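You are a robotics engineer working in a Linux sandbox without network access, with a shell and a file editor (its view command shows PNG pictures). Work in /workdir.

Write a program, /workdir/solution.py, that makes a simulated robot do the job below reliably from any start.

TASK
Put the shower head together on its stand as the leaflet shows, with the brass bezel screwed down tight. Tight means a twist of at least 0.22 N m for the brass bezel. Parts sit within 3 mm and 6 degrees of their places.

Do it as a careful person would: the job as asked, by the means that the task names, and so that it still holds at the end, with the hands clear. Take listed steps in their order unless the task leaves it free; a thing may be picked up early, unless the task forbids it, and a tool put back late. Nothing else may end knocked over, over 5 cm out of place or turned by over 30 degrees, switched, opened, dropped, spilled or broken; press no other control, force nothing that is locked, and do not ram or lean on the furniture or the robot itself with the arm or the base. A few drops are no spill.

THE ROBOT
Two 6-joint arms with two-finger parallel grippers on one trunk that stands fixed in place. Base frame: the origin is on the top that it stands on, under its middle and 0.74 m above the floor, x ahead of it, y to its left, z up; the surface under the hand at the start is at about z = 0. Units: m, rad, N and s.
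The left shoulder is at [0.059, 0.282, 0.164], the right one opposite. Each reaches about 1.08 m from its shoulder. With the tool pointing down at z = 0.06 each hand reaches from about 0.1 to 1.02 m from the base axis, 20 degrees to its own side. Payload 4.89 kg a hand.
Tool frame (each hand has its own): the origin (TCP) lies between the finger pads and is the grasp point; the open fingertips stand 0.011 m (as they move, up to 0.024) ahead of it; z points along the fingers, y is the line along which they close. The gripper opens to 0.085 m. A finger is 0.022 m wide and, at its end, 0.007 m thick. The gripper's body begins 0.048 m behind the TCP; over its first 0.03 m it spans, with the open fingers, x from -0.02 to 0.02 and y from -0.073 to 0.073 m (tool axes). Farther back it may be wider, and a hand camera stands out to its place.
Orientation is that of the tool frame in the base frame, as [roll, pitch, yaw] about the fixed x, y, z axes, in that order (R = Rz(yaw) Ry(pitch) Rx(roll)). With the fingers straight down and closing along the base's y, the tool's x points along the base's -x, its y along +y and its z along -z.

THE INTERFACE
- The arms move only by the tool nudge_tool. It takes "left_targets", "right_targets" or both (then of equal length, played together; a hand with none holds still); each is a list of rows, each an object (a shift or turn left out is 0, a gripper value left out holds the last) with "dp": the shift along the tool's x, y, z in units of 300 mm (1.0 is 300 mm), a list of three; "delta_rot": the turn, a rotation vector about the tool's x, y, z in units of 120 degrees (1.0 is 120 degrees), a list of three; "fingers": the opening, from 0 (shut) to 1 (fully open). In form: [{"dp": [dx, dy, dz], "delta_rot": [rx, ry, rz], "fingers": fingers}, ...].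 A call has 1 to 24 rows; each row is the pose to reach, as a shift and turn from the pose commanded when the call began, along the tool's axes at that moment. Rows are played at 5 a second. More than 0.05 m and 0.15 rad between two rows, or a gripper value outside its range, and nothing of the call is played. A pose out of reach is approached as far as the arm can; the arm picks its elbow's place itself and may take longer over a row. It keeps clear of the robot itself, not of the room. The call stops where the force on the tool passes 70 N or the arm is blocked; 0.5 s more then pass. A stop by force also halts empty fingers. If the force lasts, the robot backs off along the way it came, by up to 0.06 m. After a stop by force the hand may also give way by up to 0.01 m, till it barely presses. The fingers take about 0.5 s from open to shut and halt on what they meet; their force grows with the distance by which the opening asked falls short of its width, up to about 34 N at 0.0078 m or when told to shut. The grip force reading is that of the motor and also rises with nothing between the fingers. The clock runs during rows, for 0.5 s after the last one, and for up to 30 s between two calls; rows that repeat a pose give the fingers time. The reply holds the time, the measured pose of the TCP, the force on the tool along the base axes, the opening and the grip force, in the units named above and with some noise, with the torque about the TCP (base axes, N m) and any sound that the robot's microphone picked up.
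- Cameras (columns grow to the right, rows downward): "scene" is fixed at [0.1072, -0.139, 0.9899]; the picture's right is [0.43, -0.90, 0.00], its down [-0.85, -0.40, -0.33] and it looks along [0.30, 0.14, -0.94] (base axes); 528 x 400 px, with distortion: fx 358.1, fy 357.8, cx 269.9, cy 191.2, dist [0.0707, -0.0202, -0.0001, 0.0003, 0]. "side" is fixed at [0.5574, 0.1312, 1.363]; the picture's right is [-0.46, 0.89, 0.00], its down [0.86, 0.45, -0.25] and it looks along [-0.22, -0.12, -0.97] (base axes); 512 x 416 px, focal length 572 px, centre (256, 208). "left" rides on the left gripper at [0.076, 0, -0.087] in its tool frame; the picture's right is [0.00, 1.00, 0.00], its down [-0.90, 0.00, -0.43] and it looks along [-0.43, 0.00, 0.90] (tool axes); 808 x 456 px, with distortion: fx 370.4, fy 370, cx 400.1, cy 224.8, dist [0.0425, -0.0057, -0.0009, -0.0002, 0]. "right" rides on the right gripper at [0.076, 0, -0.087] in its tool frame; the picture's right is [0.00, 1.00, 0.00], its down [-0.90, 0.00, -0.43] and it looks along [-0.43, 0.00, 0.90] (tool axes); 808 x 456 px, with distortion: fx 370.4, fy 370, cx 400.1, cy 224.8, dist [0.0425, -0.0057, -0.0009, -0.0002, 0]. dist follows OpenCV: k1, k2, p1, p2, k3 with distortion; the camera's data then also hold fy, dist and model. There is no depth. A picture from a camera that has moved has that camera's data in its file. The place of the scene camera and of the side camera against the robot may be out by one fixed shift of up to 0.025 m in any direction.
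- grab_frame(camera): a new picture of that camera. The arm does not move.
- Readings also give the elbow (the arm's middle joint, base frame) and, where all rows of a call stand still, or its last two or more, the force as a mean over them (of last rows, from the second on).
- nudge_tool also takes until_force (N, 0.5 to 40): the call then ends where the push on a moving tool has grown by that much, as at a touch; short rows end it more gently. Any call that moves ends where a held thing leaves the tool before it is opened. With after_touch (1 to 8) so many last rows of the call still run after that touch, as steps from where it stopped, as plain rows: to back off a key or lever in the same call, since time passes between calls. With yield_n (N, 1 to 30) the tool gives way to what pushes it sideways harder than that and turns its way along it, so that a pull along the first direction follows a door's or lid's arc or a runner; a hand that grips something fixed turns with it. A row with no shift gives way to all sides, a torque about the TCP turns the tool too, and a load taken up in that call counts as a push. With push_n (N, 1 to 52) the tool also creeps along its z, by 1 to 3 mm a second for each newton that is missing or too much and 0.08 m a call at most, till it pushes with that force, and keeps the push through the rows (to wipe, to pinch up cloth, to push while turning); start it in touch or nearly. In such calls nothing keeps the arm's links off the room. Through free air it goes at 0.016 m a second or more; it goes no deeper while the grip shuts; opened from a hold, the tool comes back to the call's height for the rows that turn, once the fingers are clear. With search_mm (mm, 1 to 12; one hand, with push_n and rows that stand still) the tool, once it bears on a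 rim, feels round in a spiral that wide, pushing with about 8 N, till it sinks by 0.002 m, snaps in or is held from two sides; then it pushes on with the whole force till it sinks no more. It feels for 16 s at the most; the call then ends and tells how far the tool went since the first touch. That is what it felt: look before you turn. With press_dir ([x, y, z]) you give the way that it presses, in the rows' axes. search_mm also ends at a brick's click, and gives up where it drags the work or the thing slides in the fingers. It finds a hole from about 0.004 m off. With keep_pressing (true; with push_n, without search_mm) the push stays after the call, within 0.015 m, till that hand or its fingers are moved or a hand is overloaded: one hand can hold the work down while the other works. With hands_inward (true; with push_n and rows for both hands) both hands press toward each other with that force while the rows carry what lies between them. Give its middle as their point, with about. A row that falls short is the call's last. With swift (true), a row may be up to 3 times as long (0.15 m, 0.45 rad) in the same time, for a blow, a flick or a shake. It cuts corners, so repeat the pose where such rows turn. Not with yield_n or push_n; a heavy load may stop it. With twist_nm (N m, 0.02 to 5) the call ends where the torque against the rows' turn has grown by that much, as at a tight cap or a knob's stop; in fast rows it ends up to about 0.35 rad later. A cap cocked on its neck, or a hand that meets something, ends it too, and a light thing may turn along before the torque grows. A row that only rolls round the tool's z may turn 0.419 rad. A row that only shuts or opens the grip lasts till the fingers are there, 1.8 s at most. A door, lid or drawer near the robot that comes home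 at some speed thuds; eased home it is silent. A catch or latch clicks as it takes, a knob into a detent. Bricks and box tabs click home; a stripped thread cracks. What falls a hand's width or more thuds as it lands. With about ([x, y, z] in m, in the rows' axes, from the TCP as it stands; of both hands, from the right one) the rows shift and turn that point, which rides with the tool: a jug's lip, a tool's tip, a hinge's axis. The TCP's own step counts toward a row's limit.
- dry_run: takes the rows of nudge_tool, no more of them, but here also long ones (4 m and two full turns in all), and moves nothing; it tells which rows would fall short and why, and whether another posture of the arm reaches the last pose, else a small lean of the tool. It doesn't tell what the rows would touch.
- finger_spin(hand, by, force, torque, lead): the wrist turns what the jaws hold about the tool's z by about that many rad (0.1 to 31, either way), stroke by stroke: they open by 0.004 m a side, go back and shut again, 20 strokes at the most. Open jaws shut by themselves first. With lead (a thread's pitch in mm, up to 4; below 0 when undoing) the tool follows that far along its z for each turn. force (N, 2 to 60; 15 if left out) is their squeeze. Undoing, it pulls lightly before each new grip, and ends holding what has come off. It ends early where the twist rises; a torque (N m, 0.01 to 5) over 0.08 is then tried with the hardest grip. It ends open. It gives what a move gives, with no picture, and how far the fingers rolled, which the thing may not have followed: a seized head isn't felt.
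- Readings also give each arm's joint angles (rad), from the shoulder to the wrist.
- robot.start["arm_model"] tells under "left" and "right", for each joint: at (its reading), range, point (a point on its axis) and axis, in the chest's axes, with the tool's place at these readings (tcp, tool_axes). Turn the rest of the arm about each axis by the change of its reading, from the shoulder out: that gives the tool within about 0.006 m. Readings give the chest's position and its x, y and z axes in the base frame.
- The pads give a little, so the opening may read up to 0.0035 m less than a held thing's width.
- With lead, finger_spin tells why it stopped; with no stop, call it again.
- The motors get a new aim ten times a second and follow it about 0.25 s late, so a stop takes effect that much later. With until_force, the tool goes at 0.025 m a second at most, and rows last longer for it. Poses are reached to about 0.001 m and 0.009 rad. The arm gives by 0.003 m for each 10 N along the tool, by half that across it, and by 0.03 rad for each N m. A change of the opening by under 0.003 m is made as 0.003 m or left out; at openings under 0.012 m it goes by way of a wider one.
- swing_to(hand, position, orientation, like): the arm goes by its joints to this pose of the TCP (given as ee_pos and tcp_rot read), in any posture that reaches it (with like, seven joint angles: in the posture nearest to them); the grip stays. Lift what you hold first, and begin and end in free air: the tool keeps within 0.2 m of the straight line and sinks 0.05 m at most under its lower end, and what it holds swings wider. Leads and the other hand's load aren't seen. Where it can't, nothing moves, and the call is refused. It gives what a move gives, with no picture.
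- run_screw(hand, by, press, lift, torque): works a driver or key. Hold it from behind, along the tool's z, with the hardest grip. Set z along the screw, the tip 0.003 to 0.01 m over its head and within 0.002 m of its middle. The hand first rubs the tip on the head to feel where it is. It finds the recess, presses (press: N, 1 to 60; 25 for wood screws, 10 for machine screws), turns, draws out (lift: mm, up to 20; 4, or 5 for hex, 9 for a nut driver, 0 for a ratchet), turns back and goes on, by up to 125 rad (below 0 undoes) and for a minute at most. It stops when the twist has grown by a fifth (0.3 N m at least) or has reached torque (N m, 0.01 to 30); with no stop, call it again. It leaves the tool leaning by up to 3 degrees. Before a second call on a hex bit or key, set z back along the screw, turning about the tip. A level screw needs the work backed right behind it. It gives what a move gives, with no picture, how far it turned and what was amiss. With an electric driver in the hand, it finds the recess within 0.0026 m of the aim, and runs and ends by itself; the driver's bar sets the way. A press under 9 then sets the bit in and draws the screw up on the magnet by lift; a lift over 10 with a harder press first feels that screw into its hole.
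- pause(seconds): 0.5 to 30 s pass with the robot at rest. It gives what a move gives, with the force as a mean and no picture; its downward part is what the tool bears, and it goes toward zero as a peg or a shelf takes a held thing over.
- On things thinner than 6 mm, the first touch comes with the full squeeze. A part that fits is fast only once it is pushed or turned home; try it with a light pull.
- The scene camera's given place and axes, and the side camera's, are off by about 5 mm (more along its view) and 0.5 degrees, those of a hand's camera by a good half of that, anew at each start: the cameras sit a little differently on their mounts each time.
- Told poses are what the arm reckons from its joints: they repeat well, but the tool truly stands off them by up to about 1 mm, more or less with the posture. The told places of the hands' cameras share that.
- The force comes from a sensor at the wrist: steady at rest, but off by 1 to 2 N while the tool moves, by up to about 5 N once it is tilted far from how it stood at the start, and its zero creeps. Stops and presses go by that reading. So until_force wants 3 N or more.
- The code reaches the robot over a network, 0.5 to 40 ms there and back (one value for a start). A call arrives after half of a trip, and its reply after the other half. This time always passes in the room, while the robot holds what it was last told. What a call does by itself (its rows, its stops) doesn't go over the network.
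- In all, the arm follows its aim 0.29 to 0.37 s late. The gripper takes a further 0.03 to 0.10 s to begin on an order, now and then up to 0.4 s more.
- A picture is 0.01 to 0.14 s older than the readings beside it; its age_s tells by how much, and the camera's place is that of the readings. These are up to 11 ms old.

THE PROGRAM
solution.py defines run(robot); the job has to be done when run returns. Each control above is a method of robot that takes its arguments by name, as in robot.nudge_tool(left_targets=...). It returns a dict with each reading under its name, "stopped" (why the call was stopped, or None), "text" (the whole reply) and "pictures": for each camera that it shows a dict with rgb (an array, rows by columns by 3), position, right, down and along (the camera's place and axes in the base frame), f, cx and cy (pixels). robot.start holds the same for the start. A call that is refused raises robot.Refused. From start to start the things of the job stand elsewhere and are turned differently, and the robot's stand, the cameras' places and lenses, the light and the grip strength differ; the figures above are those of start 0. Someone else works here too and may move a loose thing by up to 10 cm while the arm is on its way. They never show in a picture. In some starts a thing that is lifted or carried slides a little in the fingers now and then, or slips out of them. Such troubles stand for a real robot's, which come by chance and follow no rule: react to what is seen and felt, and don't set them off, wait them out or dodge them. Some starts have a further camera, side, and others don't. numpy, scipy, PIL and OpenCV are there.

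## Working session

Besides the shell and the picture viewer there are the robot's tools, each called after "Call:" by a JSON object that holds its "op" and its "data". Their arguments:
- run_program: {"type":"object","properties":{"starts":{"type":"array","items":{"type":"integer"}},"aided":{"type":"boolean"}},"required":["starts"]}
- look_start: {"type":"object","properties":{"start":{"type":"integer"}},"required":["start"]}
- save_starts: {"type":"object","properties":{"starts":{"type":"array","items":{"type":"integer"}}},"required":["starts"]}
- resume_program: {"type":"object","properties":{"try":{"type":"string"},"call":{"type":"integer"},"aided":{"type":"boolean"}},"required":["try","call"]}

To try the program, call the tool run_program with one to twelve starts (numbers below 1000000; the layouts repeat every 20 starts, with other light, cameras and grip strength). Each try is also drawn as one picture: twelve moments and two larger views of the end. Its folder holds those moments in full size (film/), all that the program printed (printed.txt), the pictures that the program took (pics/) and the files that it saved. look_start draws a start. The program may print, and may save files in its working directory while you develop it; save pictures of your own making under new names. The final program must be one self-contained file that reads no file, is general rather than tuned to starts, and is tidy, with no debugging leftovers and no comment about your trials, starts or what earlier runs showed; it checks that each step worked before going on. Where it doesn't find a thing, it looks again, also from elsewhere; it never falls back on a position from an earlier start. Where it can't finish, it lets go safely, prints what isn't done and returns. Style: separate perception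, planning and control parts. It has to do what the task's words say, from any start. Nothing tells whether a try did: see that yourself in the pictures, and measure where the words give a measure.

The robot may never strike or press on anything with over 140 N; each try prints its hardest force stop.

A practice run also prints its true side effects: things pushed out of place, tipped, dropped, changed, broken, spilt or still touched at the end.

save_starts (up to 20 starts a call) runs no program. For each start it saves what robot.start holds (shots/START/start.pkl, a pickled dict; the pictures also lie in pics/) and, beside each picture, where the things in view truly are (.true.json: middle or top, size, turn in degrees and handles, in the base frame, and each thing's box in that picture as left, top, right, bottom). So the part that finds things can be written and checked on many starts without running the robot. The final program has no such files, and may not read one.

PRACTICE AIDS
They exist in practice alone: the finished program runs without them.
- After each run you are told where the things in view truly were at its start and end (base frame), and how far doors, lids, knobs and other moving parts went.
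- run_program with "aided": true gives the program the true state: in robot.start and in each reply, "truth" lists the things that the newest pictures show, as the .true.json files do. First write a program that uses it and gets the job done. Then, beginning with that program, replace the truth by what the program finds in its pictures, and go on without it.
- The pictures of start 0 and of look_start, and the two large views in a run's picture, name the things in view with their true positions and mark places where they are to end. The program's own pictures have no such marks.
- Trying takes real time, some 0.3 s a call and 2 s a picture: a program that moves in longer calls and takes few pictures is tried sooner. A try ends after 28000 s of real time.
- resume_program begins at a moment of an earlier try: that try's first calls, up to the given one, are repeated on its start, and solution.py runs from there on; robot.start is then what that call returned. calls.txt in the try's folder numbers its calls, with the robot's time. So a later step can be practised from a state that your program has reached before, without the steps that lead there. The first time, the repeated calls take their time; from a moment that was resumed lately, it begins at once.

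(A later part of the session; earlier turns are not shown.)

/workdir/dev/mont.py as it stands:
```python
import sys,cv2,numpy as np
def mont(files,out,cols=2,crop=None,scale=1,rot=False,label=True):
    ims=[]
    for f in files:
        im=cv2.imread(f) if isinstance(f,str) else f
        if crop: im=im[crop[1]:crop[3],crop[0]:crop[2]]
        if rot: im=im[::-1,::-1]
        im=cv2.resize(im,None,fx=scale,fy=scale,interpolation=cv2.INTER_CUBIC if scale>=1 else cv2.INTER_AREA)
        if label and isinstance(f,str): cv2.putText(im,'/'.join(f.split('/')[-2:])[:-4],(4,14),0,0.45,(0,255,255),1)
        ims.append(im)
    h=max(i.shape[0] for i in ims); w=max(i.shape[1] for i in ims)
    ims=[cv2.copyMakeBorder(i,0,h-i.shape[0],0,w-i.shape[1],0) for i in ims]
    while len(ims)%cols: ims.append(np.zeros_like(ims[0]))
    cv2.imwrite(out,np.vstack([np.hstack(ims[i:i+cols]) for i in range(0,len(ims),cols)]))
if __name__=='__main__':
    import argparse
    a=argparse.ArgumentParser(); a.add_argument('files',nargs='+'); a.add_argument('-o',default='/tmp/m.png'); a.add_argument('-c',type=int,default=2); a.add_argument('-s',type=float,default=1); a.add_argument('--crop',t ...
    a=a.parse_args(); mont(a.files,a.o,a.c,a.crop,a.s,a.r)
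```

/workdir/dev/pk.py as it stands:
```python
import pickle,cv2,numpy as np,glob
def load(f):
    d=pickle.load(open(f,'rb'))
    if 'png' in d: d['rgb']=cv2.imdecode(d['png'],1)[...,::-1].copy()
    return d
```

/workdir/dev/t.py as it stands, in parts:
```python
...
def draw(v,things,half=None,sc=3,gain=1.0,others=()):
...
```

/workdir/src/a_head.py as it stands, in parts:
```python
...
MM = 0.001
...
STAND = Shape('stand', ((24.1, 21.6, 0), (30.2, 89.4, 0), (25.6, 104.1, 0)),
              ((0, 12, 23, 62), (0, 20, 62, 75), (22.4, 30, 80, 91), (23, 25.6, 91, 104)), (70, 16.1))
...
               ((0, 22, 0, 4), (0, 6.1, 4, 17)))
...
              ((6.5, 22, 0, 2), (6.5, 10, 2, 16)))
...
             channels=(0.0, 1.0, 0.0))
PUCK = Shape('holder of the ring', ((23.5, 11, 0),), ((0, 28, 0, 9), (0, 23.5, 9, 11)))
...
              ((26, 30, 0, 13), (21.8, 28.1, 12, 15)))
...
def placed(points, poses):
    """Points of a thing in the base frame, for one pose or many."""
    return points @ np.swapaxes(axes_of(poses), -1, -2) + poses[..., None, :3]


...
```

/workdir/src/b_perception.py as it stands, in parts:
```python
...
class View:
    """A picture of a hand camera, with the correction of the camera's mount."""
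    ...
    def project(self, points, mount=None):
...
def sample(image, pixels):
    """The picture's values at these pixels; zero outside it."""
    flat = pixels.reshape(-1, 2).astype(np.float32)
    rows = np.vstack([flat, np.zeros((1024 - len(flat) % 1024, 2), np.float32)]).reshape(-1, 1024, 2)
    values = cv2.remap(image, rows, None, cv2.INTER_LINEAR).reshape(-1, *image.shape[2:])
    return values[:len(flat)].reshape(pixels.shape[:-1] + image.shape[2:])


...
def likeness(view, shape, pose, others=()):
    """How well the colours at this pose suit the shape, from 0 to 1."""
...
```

```bash
cd /workdir/dev; cat >> t.py <<'E'
def VV(f):
    d=load(f); v=View(d,d['tcp'],d['R'],float(d['opening']),d['mount']); v.d=d; return v
def M(f):
    import pickle
    m=pickle.load(open(f,'rb')); v=VV(os.path.dirname(f)+'/'+m['view']+'.pkl'); m['sh']=[s for s in(FILTER,SWIRL,NOZZLE,RING,BEZEL,PUCK,STAND) if s.name==m['shape']][0]; return m,v
E
python3 - <<'E'
from t import *
ims=[]
for f in ['../runs/029_start158/m_v015_take_fil.pkl']+sorted(glob.glob('../runs/029_start140/m_*inspect*'))+sorted(glob.glob('../runs/029_start151/m_*inspect_swi*'))+sorted(glob.glob('../runs/029_start140/m_*carry*')):
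    m,v=M(f); ims.append(draw(v,[(m['sh'],m['pose'])],110,2,1.3,[(STAND,v.d['stand'])]))
    print(f[-24:],likeness(v,m['sh'],m['pose']))
m,v=M('../runs/029_start158/m_v015_take_fil.pkl')
for r,h in((3,16),(13,4),(20.6,4),(30,0)): print(r,sample(v.tint,v.project(placed(np.array([[r,0,h],[0,r,h],[-r,0,h]])*MM,m['pose']))).mean(0))
mont(ims,'/tmp/m.png',4)
E
```

```text
t158/m_v015_take_fil.pkl 0.2854388356208801
0/m_v014_inspect_fil.pkl 1.0
0/m_v020_inspect_swi.pkl 0.6847225030263262
0/m_v026_inspect_noz.pkl 1.0
0/m_v032_inspect_sea.pkl 1.0
0/m_v042_inspect_bra.pkl 1.0
1/m_v020_inspect_swi.pkl 0.0
140/m_v012_carry_fil.pkl 0.0
140/m_v018_carry_swi.pkl 1.0
140/m_v024_carry_noz.pkl 1.0
140/m_v030_carry_sea.pkl 1.0
140/m_v036_carry_bra.pkl 1.0
3 [-0.84  0.11 -0.16]
13 [-1.35  0.09 -0.09]
20.6 [-0.76  0.08 -0.11]
30 [-1.23  0.25 -0.36]
```

View /tmp/m.png

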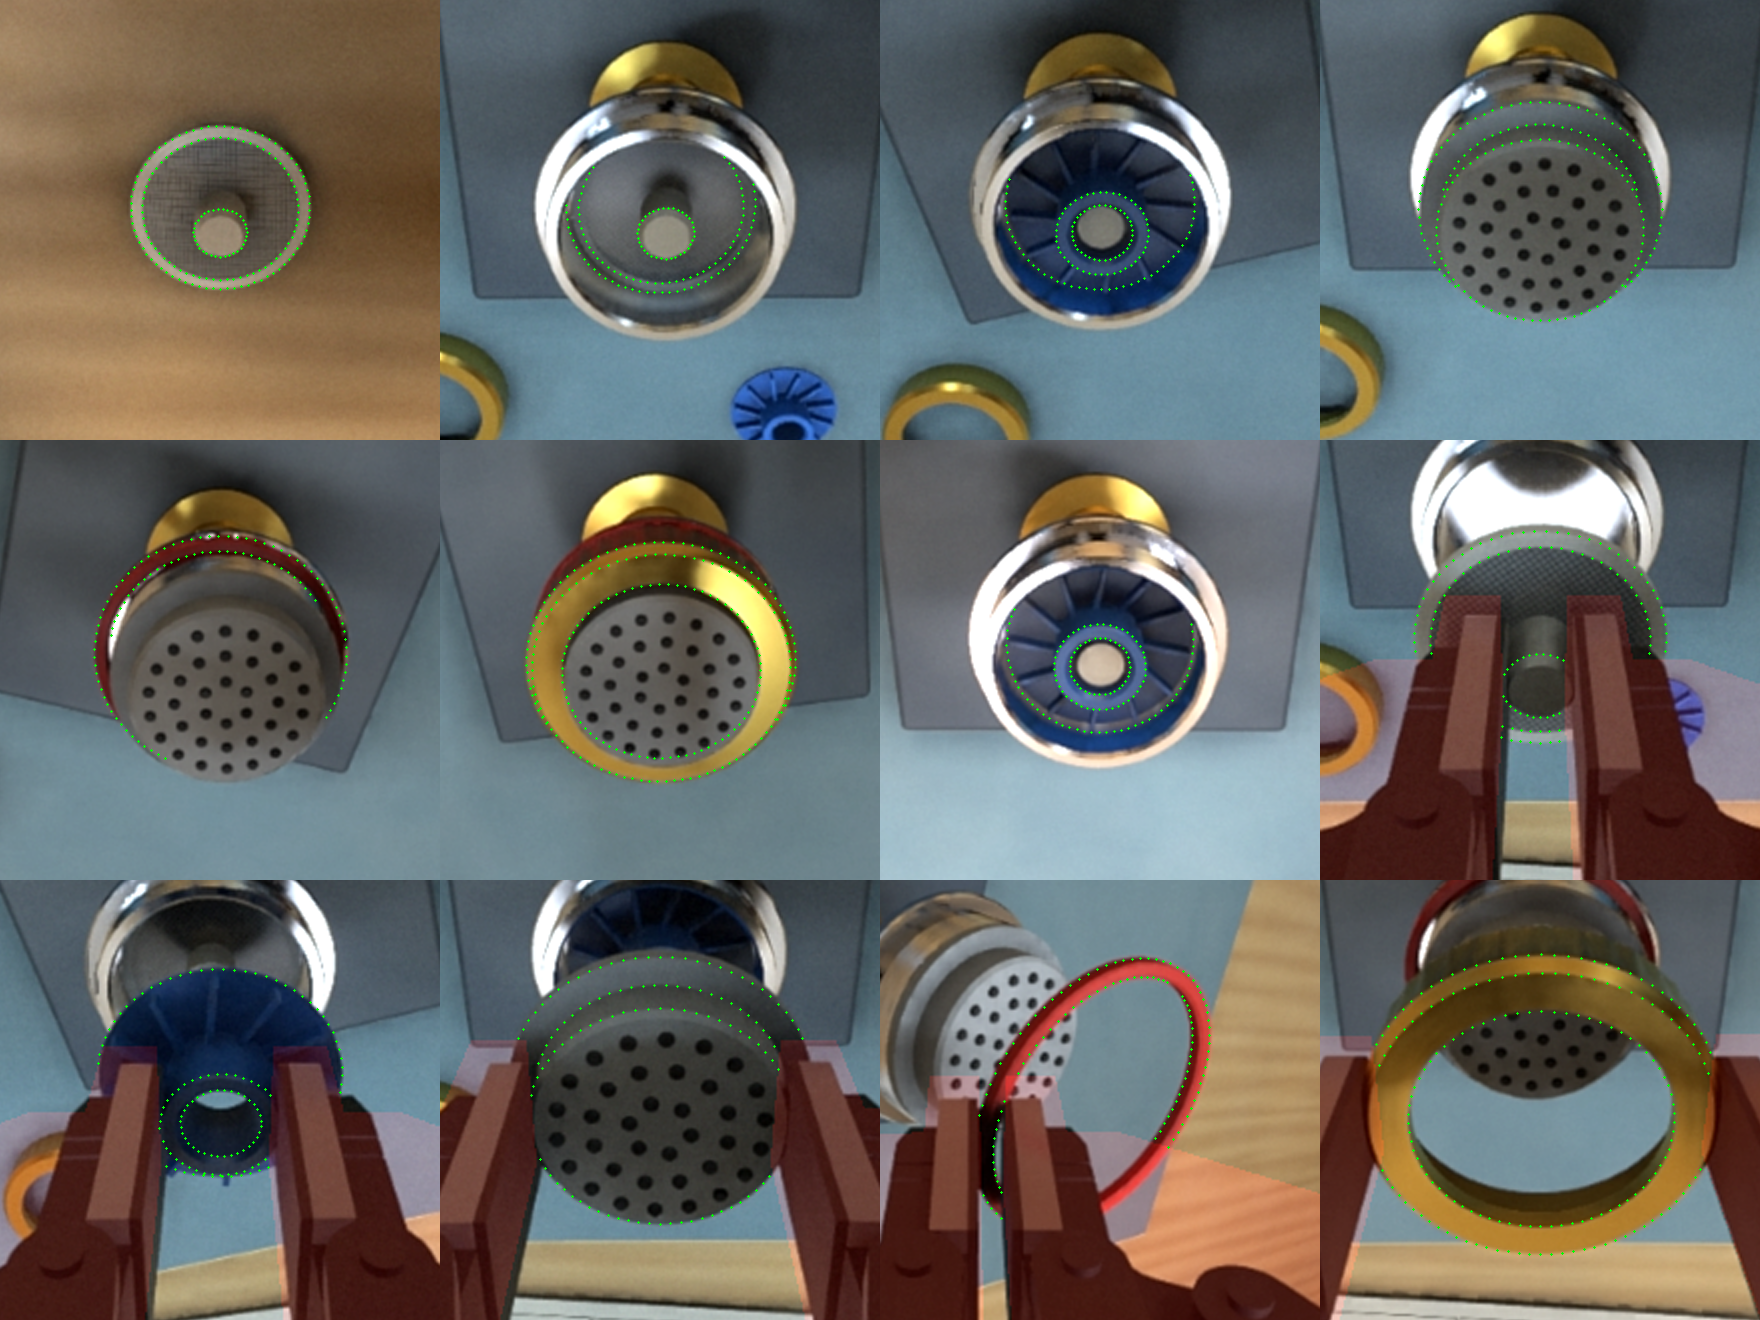

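```bash
cd /workdir && cat dev/build.sh && cat src/a_head.py && cat src/b_perception.py
```

```text
#!/bin/bash
cd /workdir; cat src/[a-d]_*.py > solution.py
for x in "$@"; do cat dev/$x.py >> solution.py; done
python3 -c "import ast;ast.parse(open('solution.py').read())" && wc -l solution.py
"""Assemble the shower head on its stand: filter, swirl insert, nozzle plate, ring, bezel.

The file has four parts: the geometry of the things, perception (edge models fitted to
pictures of the hand cameras), planning (which hand, which attitude, which way) and control.
Units are m, rad, N and N m; places are in the base frame.
"""
from dataclasses import dataclass

import cv2
import numpy as np
from scipy.ndimage import maximum_filter
from scipy.optimize import least_squares
from scipy.spatial.transform import Rotation

# ======================================================================================
# Geometry
# ======================================================================================

MM = 0.001
UP = np.array([0.0, 0.0, 1.0])
FINGERS_DOWN = np.diag([-1.0, 1.0, -1.0])
MAT_Z = 10 * MM


@dataclass(frozen=True)
class Shape:
    """A round thing, in mm above the middle of its foot."""
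    name: str
    circles: tuple            # edges: (radius, height, offset to the outline of a round wall)
    solids: tuple             # tubes: (inner radius, outer radius, bottom, top)
    square: tuple = None      # a square edge: (half its side, height)
    channels: tuple = (1.0, 1.0, 1.0)   # weights of L, a and b in which its edges show

    @property
    def radius(self):
        return max(solid[1] for solid in self.solids) * MM

    @property
    def height(self):
        return max(solid[3] for solid in self.solids) * MM


STAND = Shape('stand', ((24.1, 21.6, 0), (30.2, 89.4, 0), (25.6, 104.1, 0)),
              ((0, 12, 23, 62), (0, 20, 62, 75), (22.4, 30, 80, 91), (23, 25.6, 91, 104)), (70, 16.1))
FILTER = Shape('filter screen', ((22, 3.8, 0), (19.2, 4, 0), (6.2, 15.8, 0)),
               ((0, 22, 0, 4), (0, 6.1, 4, 17)))
SWIRL = Shape('swirl insert', ((22, 1.7, 0), (10, 15.4, 0), (6.6, 14.8, 0)),
              ((6.5, 22, 0, 2), (6.5, 10, 2, 16)))
NOZZLE = Shape('nozzle plate', ((25.8, 6.1, 0), (21, 14.1, 0), (21.2, 6.6, 0)),
               ((0, 25.5, 3, 6.5), (0, 21, 6.5, 15)))
RING = Shape('sealing ring', ((28.15, 2.2, 1.7), (28.15, 2.2, -1.7)), ((26.3, 29.7, 0, 3.8),),
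             channels=(0.0, 1.0, 0.0))
PUCK = Shape('holder of the ring', ((23.5, 11, 0),), ((0, 28, 0, 9), (0, 23.5, 9, 11)))
BEZEL = Shape('brass bezel', ((29.8, 12, 0), (28.2, 15, 0), (21.7, 14.9, 0)),
              ((26, 30, 0, 13), (21.8, 28.1, 12, 15)))


def turn(vector):
    return Rotation.from_rotvec(vector).as_matrix()


def unit(vectors):
    return vectors / np.maximum(np.linalg.norm(vectors, axis=-1, keepdims=True), 1e-12)


def tilt_of(axis):
    """The level rotation vector that takes the vertical to this axis."""
    pivot = np.cross(UP, axis)[:2]
    return unit(pivot) * np.arctan2(np.linalg.norm(pivot), axis[2])


def pose_at(place, tilt=(0.0, 0.0), yaw=0.0):
    """A thing's pose: the middle of its foot, its tilt and its yaw, as six numbers."""
    return np.array([*place, *tilt, yaw], float)


def axes_of(poses):
    """The rotation matrix of one pose, or those of many."""
    return turn(poses[..., 3:] * [1, 1, 0]) @ turn(poses[..., 3:] * UP)


def placed(points, poses):
    """Points of a thing in the base frame, for one pose or many."""
    return points @ np.swapaxes(axes_of(poses), -1, -2) + poses[..., None, :3]


def tip_ahead(opening):
    """How far the fingertips stand ahead of the TCP; they swing on a link."""
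    return np.sqrt(0.0575 ** 2 - (opening / 2 - 0.0055) ** 2) - 0.033


def box_corners(xs, ys, zs):
    return np.array([(x, y, z) for x in xs for y in ys for z in zs])


# ======================================================================================
# Perception
# ======================================================================================

class View:
    """A picture of a hand camera, with the correction of the camera's mount."""

    def __init__(self, picture, tcp, axes, opening, mount):
        self.mount = mount
        self.lens = [picture[key] for key in ('f', 'fy', 'cx', 'cy', 'dist')]
        self.origin = np.array(picture['position'])
        left, _, right = np.linalg.svd(np.array([picture[k] for k in ('right', 'down', 'along')]).T)
        self.axes = left @ right
        self.rgb = np.asarray(picture['rgb'], np.float32) / 255
        self.lab = cv2.GaussianBlur(cv2.cvtColor(self.rgb, cv2.COLOR_RGB2Lab), (0, 0), 0.8)
        red, green, blue = cv2.split(np.log(cv2.GaussianBlur(self.rgb, (0, 0), 0.6) + 0.02))
        self.tint = np.dstack([green, red - green, blue - green])
        self.free = self._past_fingers(tcp, axes, opening)

    def _past_fingers(self, tcp, axes, opening):
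        """The mask of the pixels that the hand's own fingers leave free."""
        free = np.zeros(self.rgb.shape[:2], np.uint8)
        free[3:-3, 3:-3] = 1
        inner, tip = opening / 2, tip_ahead(opening)
        pad = box_corners((-0.012, 0.012), (inner, inner + 0.008), (tip, tip - 0.038))
        link = np.vstack([box_corners((-0.012, 0.012), (inner + 0.004, inner + 0.016), (tip - 0.018,)),
                          box_corners((-0.02, 0.016), (inner, 0.075), (-0.035, -0.05))])
        for solid in (pad, link):
            for side in (1, -1):
                corners = self.project(tcp + (solid * [1, side, 1]) @ axes.T)
                cv2.fillConvexPoly(free, cv2.convexHull(np.round(corners).astype(np.int32)), 0)
        return cv2.erode(free, np.ones((3, 3), np.uint8))

    def project(self, points, mount=None):
        mount = self.mount if mount is None else mount
        fx, fy, cx, cy, (k1, k2, p1, p2, k3) = self.lens
        seen = ((points - self.origin) @ self.axes - mount[:3]) @ turn(mount[3:])
        depth = np.maximum(seen[..., 2], 0.01)
        x, y = seen[..., 0] / depth, seen[..., 1] / depth
        r2 = np.minimum(x * x + y * y, 3.0)
        radial = 1 + r2 * (k1 + r2 * (k2 + r2 * k3))
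        return np.stack([fx * (x * radial + 2 * p1 * x * y + p2 * (r2 + 2 * x * x)) + cx,
                         fy * (y * radial + 2 * p2 * x * y + p1 * (r2 + 2 * y * y)) + cy], -1)

    def sees(self, points):
        return sample(self.free, self.project(points)) > 0

    def normals(self, points, tangents, mount=None):
        """The pixels of edge points, and the directions across the edge there."""
        pixels = self.project(points, mount)
        along = unit(self.project(points + 0.1 * MM * tangents, mount) - pixels)
        return pixels, along[..., ::-1] * [1, -1]


def sample(image, pixels):
    """The picture's values at these pixels; zero outside it."""
    flat = pixels.reshape(-1, 2).astype(np.float32)
    rows = np.vstack([flat, np.zeros((1024 - len(flat) % 1024, 2), np.float32)]).reshape(-1, 1024, 2)
    values = cv2.remap(image, rows, None, cv2.INTER_LINEAR).reshape(-1, *image.shape[2:])
    return values[:len(flat)].reshape(pixels.shape[:-1] + image.shape[2:])


def edge_field(image, valid, blur):
    """Per pixel, the doubled angle of the colour gradient as a vector; a clear edge has length 1."""
    smooth = cv2.GaussianBlur(image, (0, 0), blur)
    gx, gy = cv2.Sobel(smooth, cv2.CV_32F, 1, 0), cv2.Sobel(smooth, cv2.CV_32F, 0, 1)
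    power = (gx * gx + gy * gy).sum(-1)
    scale = valid / (power + 12 * np.median(power[valid > 0]) + 1e-6)
    return np.dstack([(gx * gx - gy * gy).sum(-1) * scale, (2 * gx * gy).sum(-1) * scale]).astype(np.float32)


def hidden(points, eye, shape, pose):
    """Which of the points the shape at this pose hides from the eye."""
    axes = axes_of(pose)
    points, eye = (points - pose[:3]) @ axes / MM, (eye - pose[:3]) @ axes / MM
    slope = (eye - points)[:, :2] / np.maximum(eye[2] - points[:, 2:], 1.0)
    covered = np.zeros(len(points), bool)
    for inner, outer, bottom, top in shape.solids:
        for height in np.linspace(bottom, top, 6):
            rise = height - points[:, 2]
            radius = np.linalg.norm(points[:, :2] + slope * rise[:, None], axis=1)
            covered |= (rise > 1.8) & (radius > inner - 0.3) & (radius < outer + 0.3)
    return covered


def edges_of(shape, eye):
    """Points and tangents along the shape's edges, in its own frame, as seen from the eye."""
    points, tangents = [], []
    for radius, height, wall in shape.circles:
        angle = np.linspace(0, 2 * np.pi, int(20 + 2.5 * radius), endpoint=False)
        outward = np.stack([np.cos(angle), np.sin(angle), 0 * angle], 1)
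        line, along = (radius * outward + height * UP) * MM, np.cross(UP, outward)
        points.append(line + wall * MM * unit(np.cross(along, eye - line)))
        tangents.append(along)
    if shape.square:
        half, height = shape.square
        side = np.array([(half, y, height) for y in np.linspace(-0.9, 0.9, 36) * half]) * MM
        for quarter in (turn(k * np.pi / 2 * UP) for k in range(4)):
            points.append(side @ quarter.T)
            tangents.append(np.tile(quarter[:, 1], (len(side), 1)))
    return np.vstack(points), np.vstack(tangents)


def visible_edges(view, shape, pose, others=()):
    """Those edges that neither the shape, the other things nor the fingers hide."""
    points, tangents = edges_of(shape, (view.origin - pose[:3]) @ axes_of(pose))
    world = placed(points, pose)
    keep = view.sees(world)
    for thing in ((shape, pose), *others):
        keep &= ~hidden(world, view.origin, *thing)
    return points[keep], tangents[keep]


def edge_agreement(view, field, edges, poses):
    """For each pose, how well the edges run along edges of the picture (1 at best)."""
    points, tangents = edges
    pixels, across = view.normals(placed(points, poses), tangents @ np.swapaxes(axes_of(poses), -1, -2))
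    found = sample(field, pixels)
    nx, ny = across[..., 0], across[..., 1]
    return (found[..., 0] * (nx * nx - ny * ny) + found[..., 1] * 2 * nx * ny).sum(-1) / max(len(points), 20)


def search_pose(views, shape, guess, spread, others=()):
    """The pose near the guess that agrees best with the pictures, by a shrinking random search."""
    rng = np.random.default_rng(0)
    fields = [edge_field(view.lab * np.float32(shape.channels), view.free, 1.0) for view in views]
    elite, best = None, guess
    for count in (2500, 600, 600, 600, 600):
        if elite is None:
            poses = guess + spread * rng.standard_normal((count, 6))
        else:
            a, b, c = elite[rng.integers(len(elite), size=(3, count))]
            poses = a + 0.5 * (b - c) + 0.05 * spread * rng.standard_normal((count, 6))
        poses[0] = best
        score = np.mean([edge_agreement(view, field, visible_edges(view, shape, best, others), poses)
                         for view, field in zip(views, fields)], 0)
        score -= 0.004 * (((poses - guess) / np.maximum(spread, 1e-9)) ** 2).sum(1)
        elite = poses[np.argsort(-score)[:20]]
        best = elite[0]
    return best


def match_edges(view, shape, pose, reach, others=()):
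    """For the visible edge points, the nearest clear edge of the picture within reach (pixels)."""
    points, tangents = visible_edges(view, shape, pose, others)
    pixels, across = view.normals(placed(points, pose), tangents @ axes_of(pose).T)
    steps = np.arange(-reach - 1, reach + 1.01, 0.5)
    colours = sample(view.lab, pixels[:, None] + steps[:, None] * across[:, None]) * shape.channels
    slope = np.linalg.norm(colours[:, 2:] - colours[:, :-2], axis=2)
    before, middle, after, steps = slope[:, :-2], slope[:, 1:-1], slope[:, 2:], steps[2:-2]
    merit = ((middle >= before) & (middle > after)) * np.sqrt(middle) * np.exp(-(steps / reach) ** 2)
    pick = (np.arange(len(points)), merit.argmax(1))
    bend = np.minimum(before[pick] - 2 * middle[pick] + after[pick], -1e-6)
    offset = steps[pick[1]] + 0.25 * (before[pick] - after[pick]) / bend
    found = merit[pick] > 0.7
    return points[found], (pixels + offset[:, None] * across)[found], across[found]


def adjust(views, matches, guess, spread, start, mount_spread=np.zeros(6)):
    """The pose and the camera's mount that lay the edge points on their matches."""
    prior, scale = np.r_[guess, views[0].mount], np.r_[spread, mount_spread]
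    loose = scale > 0

    def values(z):
        full = prior.copy()
        full[loose] += z * scale[loose]
        return full[:6], full[6:]

    def misses(z):
        pose, mount = values(z)
        gaps = [((view.project(placed(points, pose), mount) - pixels) * across).sum(1)
                for view, (points, pixels, across) in zip(views, matches)]
        gaps = np.concatenate(gaps) / 0.6
        return np.r_[np.sign(gaps) * np.sqrt(np.log1p(gaps ** 2)), z]

    first = (np.r_[start, views[0].mount] - prior)[loose] / scale[loose]
    return values(least_squares(misses, first, max_nfev=40).x)


@dataclass
class Sighting:
    pose: np.ndarray
    quality: float


def measure(views, shape, guess, spread, others=()):
    """Fit the shape to the pictures; spread tells how far each number of the guess may be out."""
    spread = np.asarray(spread, float)
    pose = search_pose(views, shape, guess, spread, others)
    for reach in (2.5, 1.5):
        matches = [match_edges(view, shape, pose, reach, others) for view in views]
        pose, _ = adjust(views, matches, guess, spread, pose)
    fields = [edge_field(view.lab * np.float32(shape.channels), view.free, 0.6) for view in views]
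    quality = np.mean([edge_agreement(view, field, visible_edges(view, shape, pose, others), pose)
                       for view, field in zip(views, fields)])
    return Sighting(pose, float(quality))


def calibrate(views, stand):
    """The stand's pose and the camera's mount, from pictures taken all round the stand."""
    spread = np.array([0.004, 0.004, 0.003, 0, 0, 0.02])
    poses = [measure([view], STAND, stand, spread).pose for view in views]
    matches = [match_edges(view, STAND, pose, 2.0) for view, pose in zip(views, poses)]
    spread, mount_spread = np.array([0.01, 0.01, 0.0005, 0, 0, 0.05]), np.repeat([0.003, 0.005], 3)
    pose = stand
    for _ in range(3):
        pose, mount = adjust(views, matches, stand, spread, pose, mount_spread)
        for view in views:
            view.mount = mount
        matches = [match_edges(view, STAND, pose, 1.5) for view in views]
    return pose, mount


def ramp(value, low, high):
    return np.clip((value - low) / (high - low), 0.0, 1.0)


def likeness(view, shape, pose, others=()):
    """How well the colours at this pose suit the shape, from 0 to 1."""
    angle = np.linspace(0, 2 * np.pi, 72, endpoint=False)
    outward = np.stack([np.cos(angle), np.sin(angle), 0 * angle], 1)

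    def band(radius, height):
        points = placed((radius * outward + height * UP) * MM, pose)
        keep = view.sees(points)
        for thing in ((shape, pose), *others):
            keep &= ~hidden(points, view.origin, *thing)
        return sample(view.tint, view.project(points[keep])) if keep.sum() >= 8 else np.full((1, 3), np.nan)

    def tint(radius, height):
        return np.median(band(radius, height), 0)

    def ripple(radius, height, count):
        """How strongly the light goes up and down so many times round a circle, wherever it is centred."""
        centres = box_corners(np.arange(-4, 5), np.arange(-4, 5), (height,))[:, None]
        light = sample(view.tint, view.project(placed((radius * outward + centres) * MM, pose)))[..., 0]
        spectrum = np.abs(np.fft.rfft(light)) * 2 / len(angle)
        return spectrum[:, count] - spectrum[:, [count - 3, count - 2, count + 2, count + 3]].mean(1)

    def grey(colour):
        return ramp(np.hypot(colour[1] + 0.03, colour[2] - 0.03), 0.2, 0.12)

    if shape is STAND:
        score = ramp(-tint(20, 21)[2], 0.1, 0.3) * grey(tint(55, 17) - [0, -0.06, 0.07])
    elif shape is RING:
        score = ramp(tint(28, 3) @ [0, 1, 0.5], 0.08, 0.2)
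    elif shape is SWIRL:
        score = ramp(tint(16, 3) @ [0, -1, 1], 0.4, 0.55)
    elif shape is BEZEL:
        top, hole = tint(25, 15), tint(10, 15)
        score = np.maximum(ramp(hole[2] - top[2], 0.1, 0.3), ramp(top[0] - hole[0], 0.3, 0.6))
    elif shape is NOZZLE:
        score = ramp(np.max(ripple(11, 15, 12) + ripple(16.5, 15, 18)), 0.015, 0.06) * grey(tint(13, 15))
    else:
        score = ramp(tint(3, 16)[0] - tint(30, 0)[0], -0.1, 0.3) * grey(tint(13, 4))
    return float(np.nan_to_num(score))


def table_grid(x_limits, y_limits, step, height):
    x, y = np.meshgrid(np.arange(*x_limits, step), np.arange(*y_limits, step), indexing='ij')
    return np.stack([x, y, np.full_like(x, height)], -1)


def find_mat(views):
    """The limits in x and in y of the teal mat, or None."""
    grid = table_grid((0.05, 0.8), (-0.7, 0.7), 4 * MM, MAT_Z)
    teal = np.zeros(grid.shape[:2], np.uint8)
    for view in views:
        _, red, blue = cv2.split(sample(cv2.blur(view.tint, (5, 5)), view.project(grid)))
        teal |= view.sees(grid) & (red < -0.04) & (blue - red > 0.08) & (blue - red < 0.5)
    count, labels, stats, _ = cv2.connectedComponentsWithStats(cv2.morphologyEx(teal, cv2.MORPH_OPEN, np.ones((5, 5))))
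    if count < 2 or stats[1:, cv2.CC_STAT_AREA].max() < 3000:
        return None
    mat = labels == 1 + stats[1:, cv2.CC_STAT_AREA].argmax()
    rows, columns = mat.sum(1), mat.sum(0)
    xs, ys = grid[rows > 0.35 * rows.max(), 0, 0], grid[0, columns > 0.35 * columns.max(), 1]
    return (xs[0], xs[-1]), (ys[0], ys[-1])


def spot(view, shape, x_limits, y_limits, height, others=()):
    """The places in this part of the table that look most like the shape, the best first."""
    step = max(0.005 * (view.origin[2] - height), 1.2 * MM)
    grid = table_grid(x_limits, y_limits, step, height)
    inside = view.sees(grid + shape.height / 2 * UP)
    field = edge_field(view.lab * np.float32(shape.channels), view.free, 1.0)
    points, tangents = (part[::5] for part in edges_of(shape, UP))
    yaws = np.radians(np.arange(-40, 50, 10)) if shape.square else [0.0]
    scores = np.zeros((len(yaws), *inside.shape))
    for score, yaw in zip(scores, yaws):
        poses = np.c_[grid[inside], np.tile([0, 0, yaw], (inside.sum(), 1))]
        score[inside] = np.concatenate([edge_agreement(view, field, (points, tangents), chunk)
                                        for chunk in np.array_split(poses, 16)])
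    best = scores.max(0)
    peaks = np.argwhere((best == maximum_filter(best, 7)) & (best > 0.12))
    found = []
    for i, j in sorted(peaks, key=lambda peak: -best[tuple(peak)])[:25]:
        pose = pose_at(grid[i, j], yaw=yaws[scores[:, i, j].argmax()])
        agreement = edge_agreement(view, field, visible_edges(view, shape, pose, others), pose)
        found.append(Sighting(pose, min(agreement, best[i, j] + 0.2) * likeness(view, shape, pose, others)))
    return sorted(found, key=lambda sighting: -sighting.quality)


def find_parts(views, parts, layout):
    """The rough poses of those parts that the pictures show, by shape; no two share a place."""
    x_limits = (0.08, layout.x_limits[1] + 0.03)
    y_limits = (layout.y_limits[0] - 0.15, layout.y_limits[1] + 0.15)
    stand = [(STAND, layout.stand)]
    sightings = [(sighting, part.shape) for part in parts for view in views
                 for sighting in spot(view, part.shape, x_limits, y_limits, part.store_z, stand)[:4]]
    found = {}
    for sighting, shape in sorted(sightings, key=lambda entry: -entry[0].quality):
        taken = any(np.linalg.norm(sighting.pose[:2] - pose[:2]) < 0.03 for pose in (layout.stand, *found.values()))
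        if sighting.quality > (0.3 if shape is NOZZLE else 0.5) and shape not in found and not taken:
            found[shape] = sighting.pose
    return found
```

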